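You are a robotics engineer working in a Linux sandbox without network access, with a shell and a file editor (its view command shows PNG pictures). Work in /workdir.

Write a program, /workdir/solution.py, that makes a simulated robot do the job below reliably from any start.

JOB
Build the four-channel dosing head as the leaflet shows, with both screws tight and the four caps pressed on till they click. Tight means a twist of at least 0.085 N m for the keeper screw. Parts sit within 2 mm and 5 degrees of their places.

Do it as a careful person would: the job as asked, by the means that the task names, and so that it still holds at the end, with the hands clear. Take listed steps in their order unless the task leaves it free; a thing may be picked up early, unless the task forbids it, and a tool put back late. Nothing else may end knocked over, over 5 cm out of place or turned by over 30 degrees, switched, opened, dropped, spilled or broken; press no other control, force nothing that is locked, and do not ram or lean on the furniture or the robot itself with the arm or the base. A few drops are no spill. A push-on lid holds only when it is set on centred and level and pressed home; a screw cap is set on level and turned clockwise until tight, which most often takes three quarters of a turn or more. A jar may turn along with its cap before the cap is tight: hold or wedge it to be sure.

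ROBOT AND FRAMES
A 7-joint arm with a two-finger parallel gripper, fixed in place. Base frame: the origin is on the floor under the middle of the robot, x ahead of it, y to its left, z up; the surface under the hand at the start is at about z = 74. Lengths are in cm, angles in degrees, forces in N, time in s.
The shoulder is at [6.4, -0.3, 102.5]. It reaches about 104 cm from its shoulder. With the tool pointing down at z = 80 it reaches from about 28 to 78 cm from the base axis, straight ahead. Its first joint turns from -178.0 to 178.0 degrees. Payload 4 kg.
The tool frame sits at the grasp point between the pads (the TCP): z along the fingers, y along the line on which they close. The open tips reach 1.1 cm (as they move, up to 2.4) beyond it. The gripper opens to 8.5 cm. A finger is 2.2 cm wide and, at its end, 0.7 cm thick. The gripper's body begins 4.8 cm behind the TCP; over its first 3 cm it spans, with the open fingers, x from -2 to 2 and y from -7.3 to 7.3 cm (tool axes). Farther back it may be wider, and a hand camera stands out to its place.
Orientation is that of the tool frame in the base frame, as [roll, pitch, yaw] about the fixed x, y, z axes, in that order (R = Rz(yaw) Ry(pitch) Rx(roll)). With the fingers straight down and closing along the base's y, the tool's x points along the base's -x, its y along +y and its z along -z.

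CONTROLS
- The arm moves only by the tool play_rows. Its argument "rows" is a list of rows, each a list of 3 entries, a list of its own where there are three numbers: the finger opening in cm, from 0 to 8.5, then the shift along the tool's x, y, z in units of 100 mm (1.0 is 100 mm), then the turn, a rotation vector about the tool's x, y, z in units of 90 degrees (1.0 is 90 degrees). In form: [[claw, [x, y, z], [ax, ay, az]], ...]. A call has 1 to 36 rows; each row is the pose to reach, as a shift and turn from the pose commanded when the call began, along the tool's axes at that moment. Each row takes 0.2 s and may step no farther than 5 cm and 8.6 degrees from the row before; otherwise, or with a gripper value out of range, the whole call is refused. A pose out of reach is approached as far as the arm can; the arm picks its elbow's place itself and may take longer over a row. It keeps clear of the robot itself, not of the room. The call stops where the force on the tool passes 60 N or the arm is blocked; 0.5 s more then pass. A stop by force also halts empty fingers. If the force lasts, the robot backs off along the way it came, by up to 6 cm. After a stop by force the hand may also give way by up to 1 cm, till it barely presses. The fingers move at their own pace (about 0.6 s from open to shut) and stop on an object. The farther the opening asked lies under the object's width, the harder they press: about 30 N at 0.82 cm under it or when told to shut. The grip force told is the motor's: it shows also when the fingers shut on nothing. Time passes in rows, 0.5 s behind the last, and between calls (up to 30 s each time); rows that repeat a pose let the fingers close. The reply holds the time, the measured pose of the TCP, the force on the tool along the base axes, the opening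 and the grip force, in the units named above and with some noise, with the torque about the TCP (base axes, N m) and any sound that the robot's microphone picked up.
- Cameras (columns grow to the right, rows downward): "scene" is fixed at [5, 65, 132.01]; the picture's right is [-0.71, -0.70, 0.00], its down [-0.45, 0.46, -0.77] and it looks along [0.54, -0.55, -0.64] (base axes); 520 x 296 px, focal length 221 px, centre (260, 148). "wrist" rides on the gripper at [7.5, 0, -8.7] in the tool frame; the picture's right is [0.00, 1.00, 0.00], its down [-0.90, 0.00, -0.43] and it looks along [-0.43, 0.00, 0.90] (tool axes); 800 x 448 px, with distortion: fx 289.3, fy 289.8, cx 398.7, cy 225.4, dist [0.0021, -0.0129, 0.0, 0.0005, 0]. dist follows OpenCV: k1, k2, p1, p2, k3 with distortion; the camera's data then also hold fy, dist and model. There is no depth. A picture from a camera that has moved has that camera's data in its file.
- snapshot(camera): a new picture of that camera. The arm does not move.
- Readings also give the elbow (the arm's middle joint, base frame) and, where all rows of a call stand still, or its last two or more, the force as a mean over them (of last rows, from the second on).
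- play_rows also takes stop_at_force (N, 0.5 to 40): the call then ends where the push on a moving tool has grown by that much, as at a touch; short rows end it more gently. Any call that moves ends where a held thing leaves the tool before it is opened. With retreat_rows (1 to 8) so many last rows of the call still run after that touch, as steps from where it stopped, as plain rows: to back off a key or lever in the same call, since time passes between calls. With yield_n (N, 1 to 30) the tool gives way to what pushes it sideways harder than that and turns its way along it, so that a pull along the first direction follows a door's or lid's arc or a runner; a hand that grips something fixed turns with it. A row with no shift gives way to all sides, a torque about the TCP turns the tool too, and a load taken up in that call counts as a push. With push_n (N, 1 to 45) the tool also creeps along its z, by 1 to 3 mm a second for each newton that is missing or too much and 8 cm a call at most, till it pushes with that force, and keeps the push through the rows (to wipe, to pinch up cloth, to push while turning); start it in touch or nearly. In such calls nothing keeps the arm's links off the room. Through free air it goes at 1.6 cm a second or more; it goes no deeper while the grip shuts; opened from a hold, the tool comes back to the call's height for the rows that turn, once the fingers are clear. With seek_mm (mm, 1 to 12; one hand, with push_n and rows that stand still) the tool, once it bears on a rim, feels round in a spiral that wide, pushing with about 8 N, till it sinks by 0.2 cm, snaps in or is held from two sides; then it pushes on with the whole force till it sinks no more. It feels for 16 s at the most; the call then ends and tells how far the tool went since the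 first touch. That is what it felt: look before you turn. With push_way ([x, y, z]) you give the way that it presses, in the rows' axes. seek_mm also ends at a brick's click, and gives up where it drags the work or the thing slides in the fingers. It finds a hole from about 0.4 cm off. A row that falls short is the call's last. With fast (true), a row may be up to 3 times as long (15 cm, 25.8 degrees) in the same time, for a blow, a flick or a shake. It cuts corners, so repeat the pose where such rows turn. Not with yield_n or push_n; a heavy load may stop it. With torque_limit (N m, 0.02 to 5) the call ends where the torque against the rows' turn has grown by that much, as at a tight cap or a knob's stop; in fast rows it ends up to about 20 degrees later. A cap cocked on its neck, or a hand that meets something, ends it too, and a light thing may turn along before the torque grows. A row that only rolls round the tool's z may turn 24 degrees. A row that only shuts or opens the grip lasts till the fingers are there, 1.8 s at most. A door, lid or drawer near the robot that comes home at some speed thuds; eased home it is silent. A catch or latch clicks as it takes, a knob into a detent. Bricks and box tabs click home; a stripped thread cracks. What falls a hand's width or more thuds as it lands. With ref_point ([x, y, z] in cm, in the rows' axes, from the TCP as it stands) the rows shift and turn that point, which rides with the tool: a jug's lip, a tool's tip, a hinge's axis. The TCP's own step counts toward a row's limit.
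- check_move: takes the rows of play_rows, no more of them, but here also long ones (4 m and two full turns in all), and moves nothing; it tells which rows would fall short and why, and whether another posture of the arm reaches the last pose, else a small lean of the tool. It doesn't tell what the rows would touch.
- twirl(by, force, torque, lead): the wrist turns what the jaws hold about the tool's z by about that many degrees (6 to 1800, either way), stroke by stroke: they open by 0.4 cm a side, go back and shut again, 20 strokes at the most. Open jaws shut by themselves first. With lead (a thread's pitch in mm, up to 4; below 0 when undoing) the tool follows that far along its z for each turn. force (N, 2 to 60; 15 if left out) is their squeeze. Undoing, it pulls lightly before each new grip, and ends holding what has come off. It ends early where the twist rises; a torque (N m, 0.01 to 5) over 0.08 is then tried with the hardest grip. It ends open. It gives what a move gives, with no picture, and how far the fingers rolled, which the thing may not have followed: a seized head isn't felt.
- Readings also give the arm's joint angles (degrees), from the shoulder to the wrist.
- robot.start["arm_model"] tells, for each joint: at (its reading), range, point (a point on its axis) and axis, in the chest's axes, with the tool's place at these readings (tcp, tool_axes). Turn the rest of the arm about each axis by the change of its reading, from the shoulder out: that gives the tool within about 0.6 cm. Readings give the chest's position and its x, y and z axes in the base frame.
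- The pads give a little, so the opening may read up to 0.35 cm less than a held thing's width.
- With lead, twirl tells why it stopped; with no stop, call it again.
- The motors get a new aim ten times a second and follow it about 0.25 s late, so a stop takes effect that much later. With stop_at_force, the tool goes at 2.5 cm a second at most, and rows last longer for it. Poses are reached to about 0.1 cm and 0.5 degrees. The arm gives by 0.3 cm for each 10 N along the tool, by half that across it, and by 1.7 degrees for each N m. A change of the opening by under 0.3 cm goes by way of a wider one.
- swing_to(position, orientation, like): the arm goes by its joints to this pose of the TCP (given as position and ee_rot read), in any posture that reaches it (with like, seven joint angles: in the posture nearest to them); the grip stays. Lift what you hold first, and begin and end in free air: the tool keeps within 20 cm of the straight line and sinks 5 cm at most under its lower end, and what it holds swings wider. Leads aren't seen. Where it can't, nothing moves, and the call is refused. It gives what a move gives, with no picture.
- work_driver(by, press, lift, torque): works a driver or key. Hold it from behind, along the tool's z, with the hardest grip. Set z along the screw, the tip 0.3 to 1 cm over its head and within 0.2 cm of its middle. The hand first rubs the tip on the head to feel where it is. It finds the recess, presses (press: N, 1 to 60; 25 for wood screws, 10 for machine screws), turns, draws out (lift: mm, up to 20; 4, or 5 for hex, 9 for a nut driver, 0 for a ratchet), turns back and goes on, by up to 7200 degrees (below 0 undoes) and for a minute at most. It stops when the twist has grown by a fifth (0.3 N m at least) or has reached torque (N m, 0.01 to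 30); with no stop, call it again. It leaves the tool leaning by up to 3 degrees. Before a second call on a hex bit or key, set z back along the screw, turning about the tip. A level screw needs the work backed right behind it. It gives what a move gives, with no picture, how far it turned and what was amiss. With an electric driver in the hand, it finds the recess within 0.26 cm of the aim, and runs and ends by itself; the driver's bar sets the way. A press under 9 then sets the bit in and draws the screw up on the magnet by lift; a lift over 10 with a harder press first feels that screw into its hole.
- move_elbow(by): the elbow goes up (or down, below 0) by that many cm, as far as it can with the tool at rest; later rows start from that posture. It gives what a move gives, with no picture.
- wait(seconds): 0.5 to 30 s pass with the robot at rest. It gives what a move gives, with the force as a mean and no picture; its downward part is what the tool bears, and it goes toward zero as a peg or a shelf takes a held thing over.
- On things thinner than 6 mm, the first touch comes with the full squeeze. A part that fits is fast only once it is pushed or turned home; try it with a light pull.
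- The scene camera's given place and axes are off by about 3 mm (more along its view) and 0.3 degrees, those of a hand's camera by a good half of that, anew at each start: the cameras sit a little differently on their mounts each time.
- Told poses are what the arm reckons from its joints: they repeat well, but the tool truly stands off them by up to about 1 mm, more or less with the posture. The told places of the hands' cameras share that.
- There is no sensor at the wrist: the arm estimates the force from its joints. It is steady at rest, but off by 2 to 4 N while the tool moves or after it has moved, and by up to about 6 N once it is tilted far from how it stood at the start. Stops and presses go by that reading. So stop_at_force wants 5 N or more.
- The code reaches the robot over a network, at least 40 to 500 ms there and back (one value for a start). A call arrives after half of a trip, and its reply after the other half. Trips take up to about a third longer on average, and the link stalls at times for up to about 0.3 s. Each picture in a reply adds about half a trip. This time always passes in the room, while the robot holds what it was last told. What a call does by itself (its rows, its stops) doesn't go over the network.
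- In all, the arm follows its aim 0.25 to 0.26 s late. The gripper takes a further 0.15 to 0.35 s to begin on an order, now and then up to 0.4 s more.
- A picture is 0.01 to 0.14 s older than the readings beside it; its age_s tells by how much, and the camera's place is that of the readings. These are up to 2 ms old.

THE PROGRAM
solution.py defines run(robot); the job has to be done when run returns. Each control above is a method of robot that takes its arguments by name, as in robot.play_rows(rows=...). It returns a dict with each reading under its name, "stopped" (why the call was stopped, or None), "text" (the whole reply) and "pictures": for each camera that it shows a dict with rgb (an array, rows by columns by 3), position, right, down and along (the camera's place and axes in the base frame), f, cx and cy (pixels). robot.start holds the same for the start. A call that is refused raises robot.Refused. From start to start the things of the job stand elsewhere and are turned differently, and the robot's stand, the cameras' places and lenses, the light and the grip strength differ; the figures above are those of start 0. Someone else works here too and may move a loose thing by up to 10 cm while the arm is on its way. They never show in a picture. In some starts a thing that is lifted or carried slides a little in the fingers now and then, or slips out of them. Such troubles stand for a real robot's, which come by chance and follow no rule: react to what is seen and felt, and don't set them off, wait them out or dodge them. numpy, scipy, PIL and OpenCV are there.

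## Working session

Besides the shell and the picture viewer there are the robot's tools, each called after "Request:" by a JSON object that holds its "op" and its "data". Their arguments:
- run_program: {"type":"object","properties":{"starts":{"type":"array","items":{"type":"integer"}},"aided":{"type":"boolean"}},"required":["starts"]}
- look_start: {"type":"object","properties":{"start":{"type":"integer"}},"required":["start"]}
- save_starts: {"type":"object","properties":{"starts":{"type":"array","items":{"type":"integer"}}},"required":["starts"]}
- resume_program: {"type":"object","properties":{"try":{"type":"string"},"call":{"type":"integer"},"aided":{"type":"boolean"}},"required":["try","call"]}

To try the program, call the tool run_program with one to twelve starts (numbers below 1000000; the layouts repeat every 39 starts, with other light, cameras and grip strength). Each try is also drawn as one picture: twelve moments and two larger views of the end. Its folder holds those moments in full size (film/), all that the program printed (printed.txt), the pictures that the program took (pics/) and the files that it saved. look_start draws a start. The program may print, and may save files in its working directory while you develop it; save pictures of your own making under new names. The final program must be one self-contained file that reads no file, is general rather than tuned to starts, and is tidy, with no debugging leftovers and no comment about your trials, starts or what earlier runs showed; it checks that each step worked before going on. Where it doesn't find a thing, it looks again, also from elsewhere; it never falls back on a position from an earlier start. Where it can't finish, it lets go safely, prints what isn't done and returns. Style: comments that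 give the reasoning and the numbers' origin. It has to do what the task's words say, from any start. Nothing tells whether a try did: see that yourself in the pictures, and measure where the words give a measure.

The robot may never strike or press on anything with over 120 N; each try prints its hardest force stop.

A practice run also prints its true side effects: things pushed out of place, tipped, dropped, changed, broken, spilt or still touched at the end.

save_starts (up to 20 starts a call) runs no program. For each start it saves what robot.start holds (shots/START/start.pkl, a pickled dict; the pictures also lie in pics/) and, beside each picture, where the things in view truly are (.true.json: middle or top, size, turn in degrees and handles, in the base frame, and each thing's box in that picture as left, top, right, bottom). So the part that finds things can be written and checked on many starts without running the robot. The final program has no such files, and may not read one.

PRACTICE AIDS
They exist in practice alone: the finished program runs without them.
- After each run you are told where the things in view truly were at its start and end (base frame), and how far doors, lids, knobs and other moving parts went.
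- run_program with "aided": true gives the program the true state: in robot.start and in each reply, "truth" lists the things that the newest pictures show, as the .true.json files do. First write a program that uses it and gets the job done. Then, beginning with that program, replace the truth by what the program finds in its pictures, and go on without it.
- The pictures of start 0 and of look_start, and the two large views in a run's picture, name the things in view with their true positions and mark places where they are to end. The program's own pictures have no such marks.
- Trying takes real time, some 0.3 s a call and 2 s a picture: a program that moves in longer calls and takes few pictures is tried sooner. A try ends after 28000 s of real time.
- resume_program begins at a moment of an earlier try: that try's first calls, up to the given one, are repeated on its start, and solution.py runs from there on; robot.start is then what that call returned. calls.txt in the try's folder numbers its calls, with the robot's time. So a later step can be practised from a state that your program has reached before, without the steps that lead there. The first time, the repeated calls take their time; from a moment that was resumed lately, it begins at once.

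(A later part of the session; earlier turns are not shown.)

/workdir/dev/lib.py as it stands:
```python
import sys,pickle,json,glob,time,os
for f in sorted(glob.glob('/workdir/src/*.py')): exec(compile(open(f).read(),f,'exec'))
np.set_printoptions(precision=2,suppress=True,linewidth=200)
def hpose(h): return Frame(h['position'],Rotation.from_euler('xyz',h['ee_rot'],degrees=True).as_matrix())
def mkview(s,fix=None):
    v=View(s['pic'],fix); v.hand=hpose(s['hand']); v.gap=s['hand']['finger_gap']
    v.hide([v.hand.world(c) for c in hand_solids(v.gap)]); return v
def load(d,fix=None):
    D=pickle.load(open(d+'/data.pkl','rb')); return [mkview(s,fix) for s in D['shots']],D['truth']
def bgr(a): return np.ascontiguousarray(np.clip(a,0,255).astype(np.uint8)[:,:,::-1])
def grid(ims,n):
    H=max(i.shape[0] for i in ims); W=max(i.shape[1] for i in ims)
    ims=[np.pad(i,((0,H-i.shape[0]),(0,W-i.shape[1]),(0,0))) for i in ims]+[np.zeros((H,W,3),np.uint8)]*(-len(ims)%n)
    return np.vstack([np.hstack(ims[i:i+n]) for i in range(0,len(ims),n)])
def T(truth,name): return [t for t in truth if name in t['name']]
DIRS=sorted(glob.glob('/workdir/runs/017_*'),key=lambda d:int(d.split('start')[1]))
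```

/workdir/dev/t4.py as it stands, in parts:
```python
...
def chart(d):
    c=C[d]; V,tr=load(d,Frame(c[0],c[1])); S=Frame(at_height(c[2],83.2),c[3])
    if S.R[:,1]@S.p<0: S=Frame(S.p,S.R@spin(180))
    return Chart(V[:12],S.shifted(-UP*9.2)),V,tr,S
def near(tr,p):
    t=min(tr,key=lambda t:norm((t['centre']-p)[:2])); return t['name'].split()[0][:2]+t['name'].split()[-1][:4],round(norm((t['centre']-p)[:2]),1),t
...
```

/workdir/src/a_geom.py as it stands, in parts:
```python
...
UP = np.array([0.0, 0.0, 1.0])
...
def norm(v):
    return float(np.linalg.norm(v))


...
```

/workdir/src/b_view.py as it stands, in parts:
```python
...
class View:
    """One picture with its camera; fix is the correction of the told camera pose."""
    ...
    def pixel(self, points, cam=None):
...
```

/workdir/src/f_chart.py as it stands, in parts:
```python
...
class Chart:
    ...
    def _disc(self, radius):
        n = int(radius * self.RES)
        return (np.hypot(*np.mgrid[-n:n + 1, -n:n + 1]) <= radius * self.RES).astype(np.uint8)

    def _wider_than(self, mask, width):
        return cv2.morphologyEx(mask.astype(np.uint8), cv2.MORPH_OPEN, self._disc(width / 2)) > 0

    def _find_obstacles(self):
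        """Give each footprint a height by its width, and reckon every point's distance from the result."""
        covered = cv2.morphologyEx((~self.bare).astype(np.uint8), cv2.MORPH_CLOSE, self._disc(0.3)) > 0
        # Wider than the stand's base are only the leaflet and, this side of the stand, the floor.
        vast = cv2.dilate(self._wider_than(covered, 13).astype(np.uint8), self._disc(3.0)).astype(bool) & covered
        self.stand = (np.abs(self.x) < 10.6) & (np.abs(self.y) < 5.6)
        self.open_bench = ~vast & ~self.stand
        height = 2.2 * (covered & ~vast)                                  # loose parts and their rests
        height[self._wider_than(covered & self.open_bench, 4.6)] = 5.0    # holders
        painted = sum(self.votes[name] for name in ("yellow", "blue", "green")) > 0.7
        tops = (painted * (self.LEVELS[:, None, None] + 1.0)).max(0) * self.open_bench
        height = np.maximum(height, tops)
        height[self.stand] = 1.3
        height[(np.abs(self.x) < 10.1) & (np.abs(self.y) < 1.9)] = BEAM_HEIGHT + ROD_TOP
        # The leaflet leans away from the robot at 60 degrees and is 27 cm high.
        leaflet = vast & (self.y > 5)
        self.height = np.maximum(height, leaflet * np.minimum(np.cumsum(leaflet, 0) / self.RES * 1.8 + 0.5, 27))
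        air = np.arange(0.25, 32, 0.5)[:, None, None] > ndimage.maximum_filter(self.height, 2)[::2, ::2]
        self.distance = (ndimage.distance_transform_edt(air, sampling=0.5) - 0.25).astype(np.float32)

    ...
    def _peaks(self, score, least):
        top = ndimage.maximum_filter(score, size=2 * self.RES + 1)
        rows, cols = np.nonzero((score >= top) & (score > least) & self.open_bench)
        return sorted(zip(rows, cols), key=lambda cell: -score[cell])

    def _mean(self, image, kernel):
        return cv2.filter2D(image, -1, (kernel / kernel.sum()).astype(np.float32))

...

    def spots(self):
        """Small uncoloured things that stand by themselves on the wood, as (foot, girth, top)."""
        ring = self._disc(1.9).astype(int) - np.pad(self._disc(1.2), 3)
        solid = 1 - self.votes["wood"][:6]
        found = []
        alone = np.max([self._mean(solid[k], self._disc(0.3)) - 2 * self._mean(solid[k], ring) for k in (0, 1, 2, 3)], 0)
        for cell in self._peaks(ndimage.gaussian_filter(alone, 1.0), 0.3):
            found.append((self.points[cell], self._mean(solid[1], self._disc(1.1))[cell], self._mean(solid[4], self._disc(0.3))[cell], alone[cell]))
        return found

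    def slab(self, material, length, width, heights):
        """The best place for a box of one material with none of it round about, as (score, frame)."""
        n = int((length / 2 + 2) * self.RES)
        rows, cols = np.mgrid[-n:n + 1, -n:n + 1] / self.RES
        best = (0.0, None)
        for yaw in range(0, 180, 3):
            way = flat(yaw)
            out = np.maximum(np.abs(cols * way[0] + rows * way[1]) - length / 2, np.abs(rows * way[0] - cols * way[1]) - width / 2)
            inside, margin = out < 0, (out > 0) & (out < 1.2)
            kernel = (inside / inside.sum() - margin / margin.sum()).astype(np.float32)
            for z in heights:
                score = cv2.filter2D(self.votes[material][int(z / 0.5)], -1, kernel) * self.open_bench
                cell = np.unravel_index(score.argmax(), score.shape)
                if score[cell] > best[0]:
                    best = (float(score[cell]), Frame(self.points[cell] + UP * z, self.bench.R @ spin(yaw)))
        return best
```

View /workdir/v/a.png

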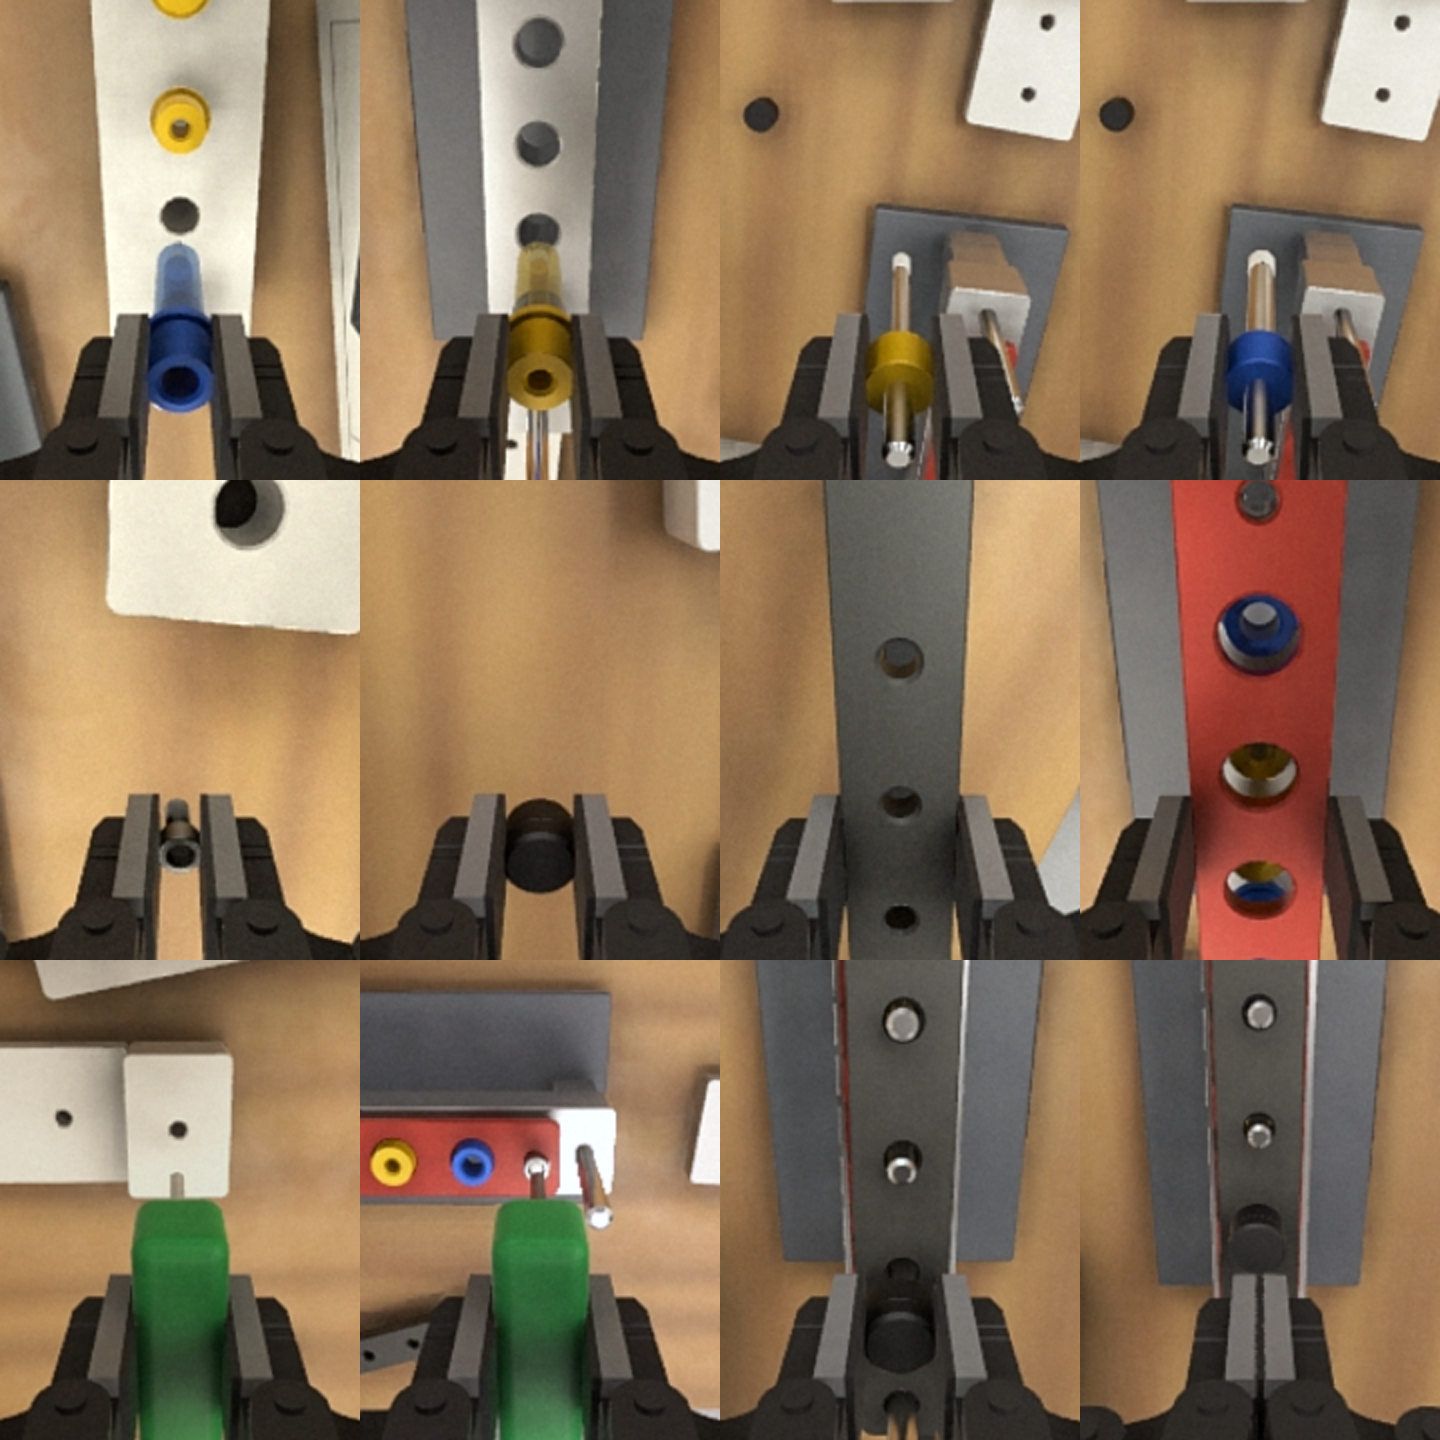

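```bash
cd /workdir/dev; cat e6.py; grep -n "fit(" e4.py e5.py | cut -c1-260; cat > t6.py <<'E'
from lib import *
ims=[]
for n in ('010_start0/screw_look','010_start0/screw_pre','012_start0/screw_look0','012_start0/screw_look1','012_start0/screw_done0','012_start0/screw_done1','015_start0/cap_look0','015_start0/pl_look0'):
    r=pickle.load(open('/workdir/runs/'+n+'.pkl','rb')); v=View(r['pictures']['wrist'])
    key={'sc':'keeper screw','ca':'cap','pl':'narrow plunger'}[n.split('/')[1][:2]]
    ts=T(r['truth'],key); t=min(ts,key=lambda t:norm((t['centre']-hpose(r['hand']).p)[:2]))
    u=v.pixel(np.array(t['centre'])+UP*(1 if key!='narrow plunger' else 2.5)).astype(int)
    ims.append(cv2.resize(bgr(v.rgb)[u[1]-30:u[1]+30,u[0]-30:u[0]+30],None,fx=5,fy=5,interpolation=cv2.INTER_CUBIC))
cv2.imwrite('/workdir/v/a.png',grid(ims,4))
E
python t6.py
```

```text
def run(robot):
    h=begin(robot,2.5)
    for k,(p,sx,yaw) in enumerate((([50.7,42.1],6.9,135),([63.2,4.3],-6.9,-45))):
        R=tool_down(yaw); p=vec(*p,76.13); h.claw=2.5
        h.travel(Frame(p+UP*5-R[:,0]*3,R),94); v=wv(h,'screw_look%d'%k,FIX)
        f,q=fit([v],Frame(p),lambda v,f:[(rim(.49),blue_level)],[.5,.5,0,0,0,0]); print(f.p,q)
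        G=Frame(at_height(f.p,77.75),R); h.line(G.shifted(UP*2)); land(h,G,vec(0,0,2)); h.st('pre'); part=h.pose.inverse()@f
        h.grip(0); h.st('grip'); part.p[1]=0
        h.line(G.shifted(UP*5),1); tr(h.snap('screw_held%d'%k),'keeper screw')
        goal=Frame(at_height(S.world([sx,0,0]),84.13+2.1+.2),spin(S.yaw+(180 if sx>0 else 0)-yaw))@part.inverse()
        h.travel(goal.shifted(UP*2),96); land(h,goal,part.world([0,0,-2.1])); h.st('over'); tr(h.snap('screw_over%d'%k),'keeper screw')
        h.line(h.pose.shifted(-UP*.8),.2,1); h.st('mid')
        h.line(h.pose.shifted(-UP*1.2),.06,0,stop_at_force=5); h.st('in'); tr(h.snap('screw_in%d'%k),'keeper screw')
        if k==1:
            h.line(Frame(h.pose.p,h.pose.R@turn([0,0,15])),push_n=4); h.st('turned'); 
        h.grip(2.0); h.line(h.pose.shifted(UP*4)); tr(h.snap('screw_done%d'%k),'keeper screw')
e4.py:10:    f,q=fit([v],Frame(p,spin(136)),lambda v,f:[(PL,redness)],[.5,.5,.3,0,0,2]); print(f.p,f.yaw,q)
e4.py:14:    f2,q=fit([v],h.pose@part,lambda v,f:[(PL,redness)],[.5,.5,.3,2,2,2]); print('held',(h.pose.inverse()@f2).p,part.p,q)
e4.py:21:    f,q=fit([v],Frame(p),lambda v,f:[(rim(.47),blue_level)],[.5,.5,0,0,0,0]); print(f.p,q)
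```

View /workdir/v/a.png

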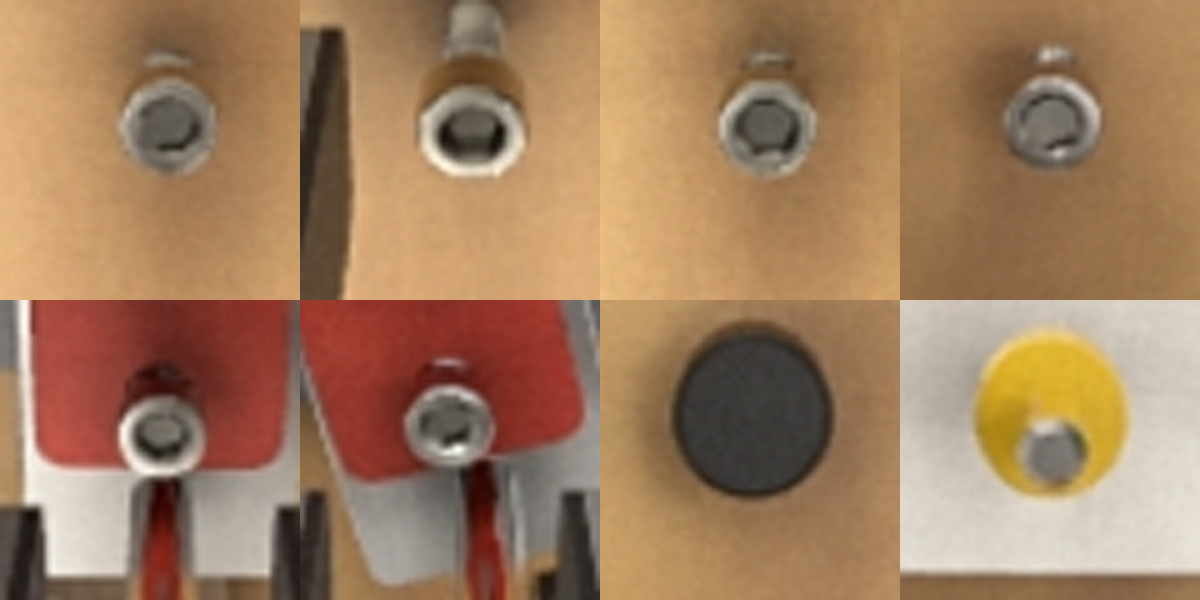

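```bash
cd /workdir; python - <<'E'
import re
s=open('src/f_chart.py').read()
a=s.index('    def _wider_than'); b=s.index('        painted = sum(')
s=s[:a]+'''    def _wider_than(self, mask, width):
        return cv2.morphologyEx(mask.astype(np.uint8), cv2.MORPH_OPEN, self._disc(width / 2)) > 0

    def _find_obstacles(self):
        """Give each footprint a height by its width, and reckon every point's distance from the result."""
        covered = cv2.morphologyEx((~self.bare).astype(np.uint8), cv2.MORPH_CLOSE, self._disc(0.3)) > 0
        wide = self._wider_than(covered, 4.6)
        self.stand = (np.abs(self.x) < 10.6) & (np.abs(self.y) < 5.6)
        # Only the leaflet and the floor are wider than the stand's base, or run out of the chart.
        vast = self._wider_than(np.pad(covered, 14 * self.RES, constant_values=True), 13)
        vast = vast[14 * self.RES:-14 * self.RES, 14 * self.RES:-14 * self.RES]
        vast = ndimage.binary_dilation(vast, iterations=3 * self.RES, mask=self._wider_than(covered, 2.0))
        self.open_bench = ~ndimage.binary_dilation(vast, iterations=3) & ~self.stand
        height = np.where(wide, 5.0, 2.2) * (covered & self.open_bench)   # holders; loose parts and their rests
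'''+s[b:]
a=s.index('    def spots'); b=s.index('    def slab')
s=s[:a]+'''    def spots(self, material, z, radius):
        """Small round things that stand by themselves, as (point at height z, how much black is at their foot)."""
        votes = self.votes[material][int(z / 0.5)]
        around = self._disc(radius + 1.2).astype(int)
        core = self._disc(radius + 0.45)
        around -= np.pad(core, (len(around) - len(core)) // 2)
        score = ndimage.gaussian_filter(self._mean(votes, self._disc(radius - 0.15)) - 2 * self._mean(votes, around), 0.7)
        black = self._mean(self.votes["black"][1], self._disc(0.7))
        return [(self.points[cell] + UP * z, black[cell], score[cell]) for cell in self._peaks(score, 0.3)]

'''+s[b:]
open('src/f_chart.py','w').write(s)
E
cat > dev/t7.py <<'E'
from t4 import *
ims=[]
for d in DIRS:
    ch,V,tr,S=chart(d)
    for a in (('black',1.0,.8),('steel',1.8,.5)):
        print(d[-3:],a[0],' '.join('%s/%.1f b%.2f s%.2f |'%(*near(tr,p)[:2],*r) for p,*r in ch.spots(*a)[:9]))
    ims.append(cv2.applyColorMap((np.sqrt(ch.height/27)*255).astype(np.uint8),cv2.COLORMAP_TURBO)[::-1]//np.where(ch.open_bench,1,2).astype(np.uint8)[::-1,:,None])
cv2.imwrite('/workdir/v/a.png',grid(ims,4))
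E
cd dev; python t7.py
```

```text
rt1 black recap/0.0 b0.95 s0.82 | recap/0.2 b0.92 s0.81 | recap/0.3 b0.92 s0.79 | recap/0.2 b0.89 s0.76 | plrest/0.6 b0.87 s0.58 | plrest/5.9 b0.90 s0.48 | plrest/5.9 b0.94 s0.34 |
rt1 steel recap/0.2 b0.92 s0.82 | recap/0.0 b0.95 s0.81 | kescre/0.2 b0.23 s0.71 | kescre/0.2 b0.20 s0.70 | recap/0.2 b0.86 s0.60 | recap/0.1 b0.91 s0.59 | plrest/0.9 b0.77 s0.49 |
rt2 black recap/0.1 b0.97 s0.86 | recap/0.1 b0.96 s0.85 | recap/0.2 b0.93 s0.84 | recap/0.3 b0.91 s0.84 | plrest/1.2 b0.90 s0.33 | plrest/5.7 b0.99 s0.33 | plrest/1.3 b0.90 s0.33 |
rt2 steel recap/0.2 b0.93 s0.89 | recap/0.1 b0.93 s0.88 | recap/0.1 b0.96 s0.83 | kescre/0.1 b0.21 s0.74 | recap/0.1 b0.97 s0.69 | kescre/0.2 b0.10 s0.66 |
rt3 black recap/0.2 b0.91 s0.83 | recap/0.1 b0.98 s0.82 | recap/0.3 b0.89 s0.76 | recap/0.2 b0.92 s0.76 | keplat/5.5 b0.87 s0.67 | plrest/0.3 b0.86 s0.50 | keplat/1.6 b0.37 s0.35 | plrest/6.1 b0.92 s0.34 | kescre/8.5 b0.74 s0.33 |
rt3 steel recap/0.2 b0.91 s0.85 | recap/0.2 b0.94 s0.84 | recap/0.1 b0.98 s0.80 | recap/0.3 b0.89 s0.79 | kescre/0.1 b0.09 s0.75 | kescre/0.2 b0.09 s0.72 | keplat/5.5 b0.87 s0.56 | plrest/0.6 b0.72 s0.40 |
rt5 black recap/0.1 b0.97 s0.86 | recap/0.1 b0.93 s0.84 | recap/0.1 b0.89 s0.78 | recap/0.4 b0.84 s0.71 | plrest/3.0 b0.77 s0.51 | plrest/2.7 b0.90 s0.34 | keplat/4.6 b0.30 s0.32 | plrest/0.1 b0.89 s0.31 | plrest/5.7 b0.95 s0.31 |
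rt5 steel recap/0.1 b0.93 s0.88 | recap/0.1 b0.97 s0.87 | kescre/0.1 b0.14 s0.82 | kescre/0.2 b0.07 s0.77 | recap/0.1 b0.89 s0.75 | plrest/3.3 b0.69 s0.49 | recap/0.4 b0.84 s0.44 | plrest/6.2 b0.35 s0.36 | keplat/4.6 b0.30 s0.33 |
rt9 black recap/0.3 b0.99 s0.87 | recap/0.2 b0.99 s0.87 | recap/0.2 b0.96 s0.84 | recap/0.3 b0.92 s0.82 | keplat/2.6 b0.84 s0.52 | keplat/1.7 b0.51 s0.50 | keplat/2.8 b0.96 s0.43 | plrest/5.6 b0.95 s0.31 |
rt9 steel recap/0.3 b0.92 s0.83 | recap/0.2 b0.99 s0.81 | recap/0.3 b0.99 s0.79 | recap/0.2 b0.96 s0.75 | kescre/0.1 b0.10 s0.73 | kescre/0.2 b0.17 s0.64 | keplat/2.6 b0.84 s0.51 | keplat/2.8 b0.86 s0.35 |
t11 black recap/0.1 b0.99 s0.88 | recap/0.1 b0.95 s0.86 | recap/0.1 b0.99 s0.85 | recap/0.2 b0.97 s0.84 | keplat/4.3 b0.54 s0.56 | plrest/2.4 b0.89 s0.53 | plrest/5.9 b0.93 s0.34 | plrest/1.8 b0.85 s0.30 |
t11 steel recap/0.1 b0.99 s0.88 | recap/0.2 b0.97 s0.86 | recap/0.1 b0.95 s0.78 | recap/0.1 b0.99 s0.78 | kescre/0.1 b0.15 s0.75 | kescre/0.1 b0.21 s0.67 | keplat/4.3 b0.54 s0.35 | plrest/2.5 b0.72 s0.32 |
t14 black recap/0.1 b0.99 s0.86 | recap/0.1 b0.93 s0.86 | recap/0.1 b0.94 s0.85 | recap/0.1 b0.93 s0.83 | plrest/5.7 b0.99 s0.34 |
t14 steel recap/0.1 b0.99 s0.88 | kescre/0.1 b0.10 s0.79 | recap/0.2 b0.88 s0.79 | recap/0.1 b0.94 s0.77 | kescre/0.2 b0.10 s0.72 | recap/0.2 b0.89 s0.64 |
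t17 black recap/0.2 b0.96 s0.84 | recap/0.1 b0.96 s0.82 | recap/0.1 b0.96 s0.82 | recap/0.1 b0.95 s0.81 | plrest/1.8 b0.88 s0.31 | plrest/1.2 b0.89 s0.31 |
t17 steel recap/0.1 b0.95 s0.82 | recap/0.1 b0.96 s0.81 | recap/0.1 b0.96 s0.79 | kescre/0.1 b0.24 s0.77 | recap/0.2 b0.96 s0.68 | kescre/0.2 b0.10 s0.56 |
t20 black recap/0.1 b0.96 s0.85 | recap/0.3 b0.85 s0.84 | recap/0.2 b0.96 s0.84 | recap/0.2 b0.95 s0.83 | plrest/2.3 b0.84 s0.55 | keplat/4.6 b0.52 s0.51 | plrest/5.4 b0.90 s0.40 | plrest/0.3 b0.85 s0.35 |
t20 steel recap/0.1 b0.96 s0.88 | recap/0.1 b0.95 s0.86 | kescre/0.2 b0.12 s0.82 | recap/0.4 b0.76 s0.79 | kescre/0.4 b0.16 s0.78 | recap/0.5 b0.85 s0.78 | plrest/2.6 b0.77 s0.53 |
t23 black recap/0.2 b0.99 s0.88 | recap/0.2 b0.96 s0.84 | recap/0.1 b0.92 s0.82 | recap/0.0 b0.86 s0.80 | plrest/3.3 b0.85 s0.40 | plrest/2.0 b0.92 s0.38 | keplat/2.5 b0.97 s0.31 |
t23 steel recap/0.2 b0.96 s0.87 | recap/0.2 b0.99 s0.84 | recap/0.2 b0.82 s0.83 | kescre/0.1 b0.10 s0.83 | recap/0.1 b0.92 s0.78 | kescre/0.2 b0.07 s0.57 | plrest/0.4 b0.68 s0.36 |
t28 black recap/0.2 b0.99 s0.87 | recap/0.1 b0.98 s0.87 | recap/0.1 b0.94 s0.85 | recap/0.2 b0.95 s0.84 | plrest/5.7 b0.96 s0.58 | plrest/0.7 b0.93 s0.58 | plrest/5.7 b0.87 s0.47 | plrest/5.9 b0.99 s0.33 | plrest/1.8 b0.91 s0.31 |
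t28 steel recap/0.2 b0.99 s0.89 | kescre/0.1 b0.07 s0.87 | recap/0.2 b0.95 s0.84 | recap/0.1 b0.94 s0.79 | recap/0.3 b0.90 s0.78 | kescre/0.1 b0.05 s0.67 | plrest/6.0 b0.92 s0.40 | plrest/0.7 b0.82 s0.39 | plrest/6.0 b0.85 s0.37 |
t33 black recap/0.1 b0.98 s0.88 | recap/0.1 b0.99 s0.88 | recap/0.2 b0.98 s0.86 | recap/0.2 b0.63 s0.63 | keplat/4.6 b0.95 s0.35 | plrest/5.7 b0.99 s0.33 | plrest/0.8 b0.90 s0.33 | plrest/2.2 b0.82 s0.31 | kescre/5.5 b0.75 s0.31 |
t33 steel recap/0.2 b0.98 s0.88 | recap/0.1 b0.99 s0.83 | recap/0.1 b0.98 s0.83 | kescre/0.1 b0.11 s0.81 | kescre/0.3 b0.09 s0.76 | recap/0.2 b0.63 s0.60 |
```

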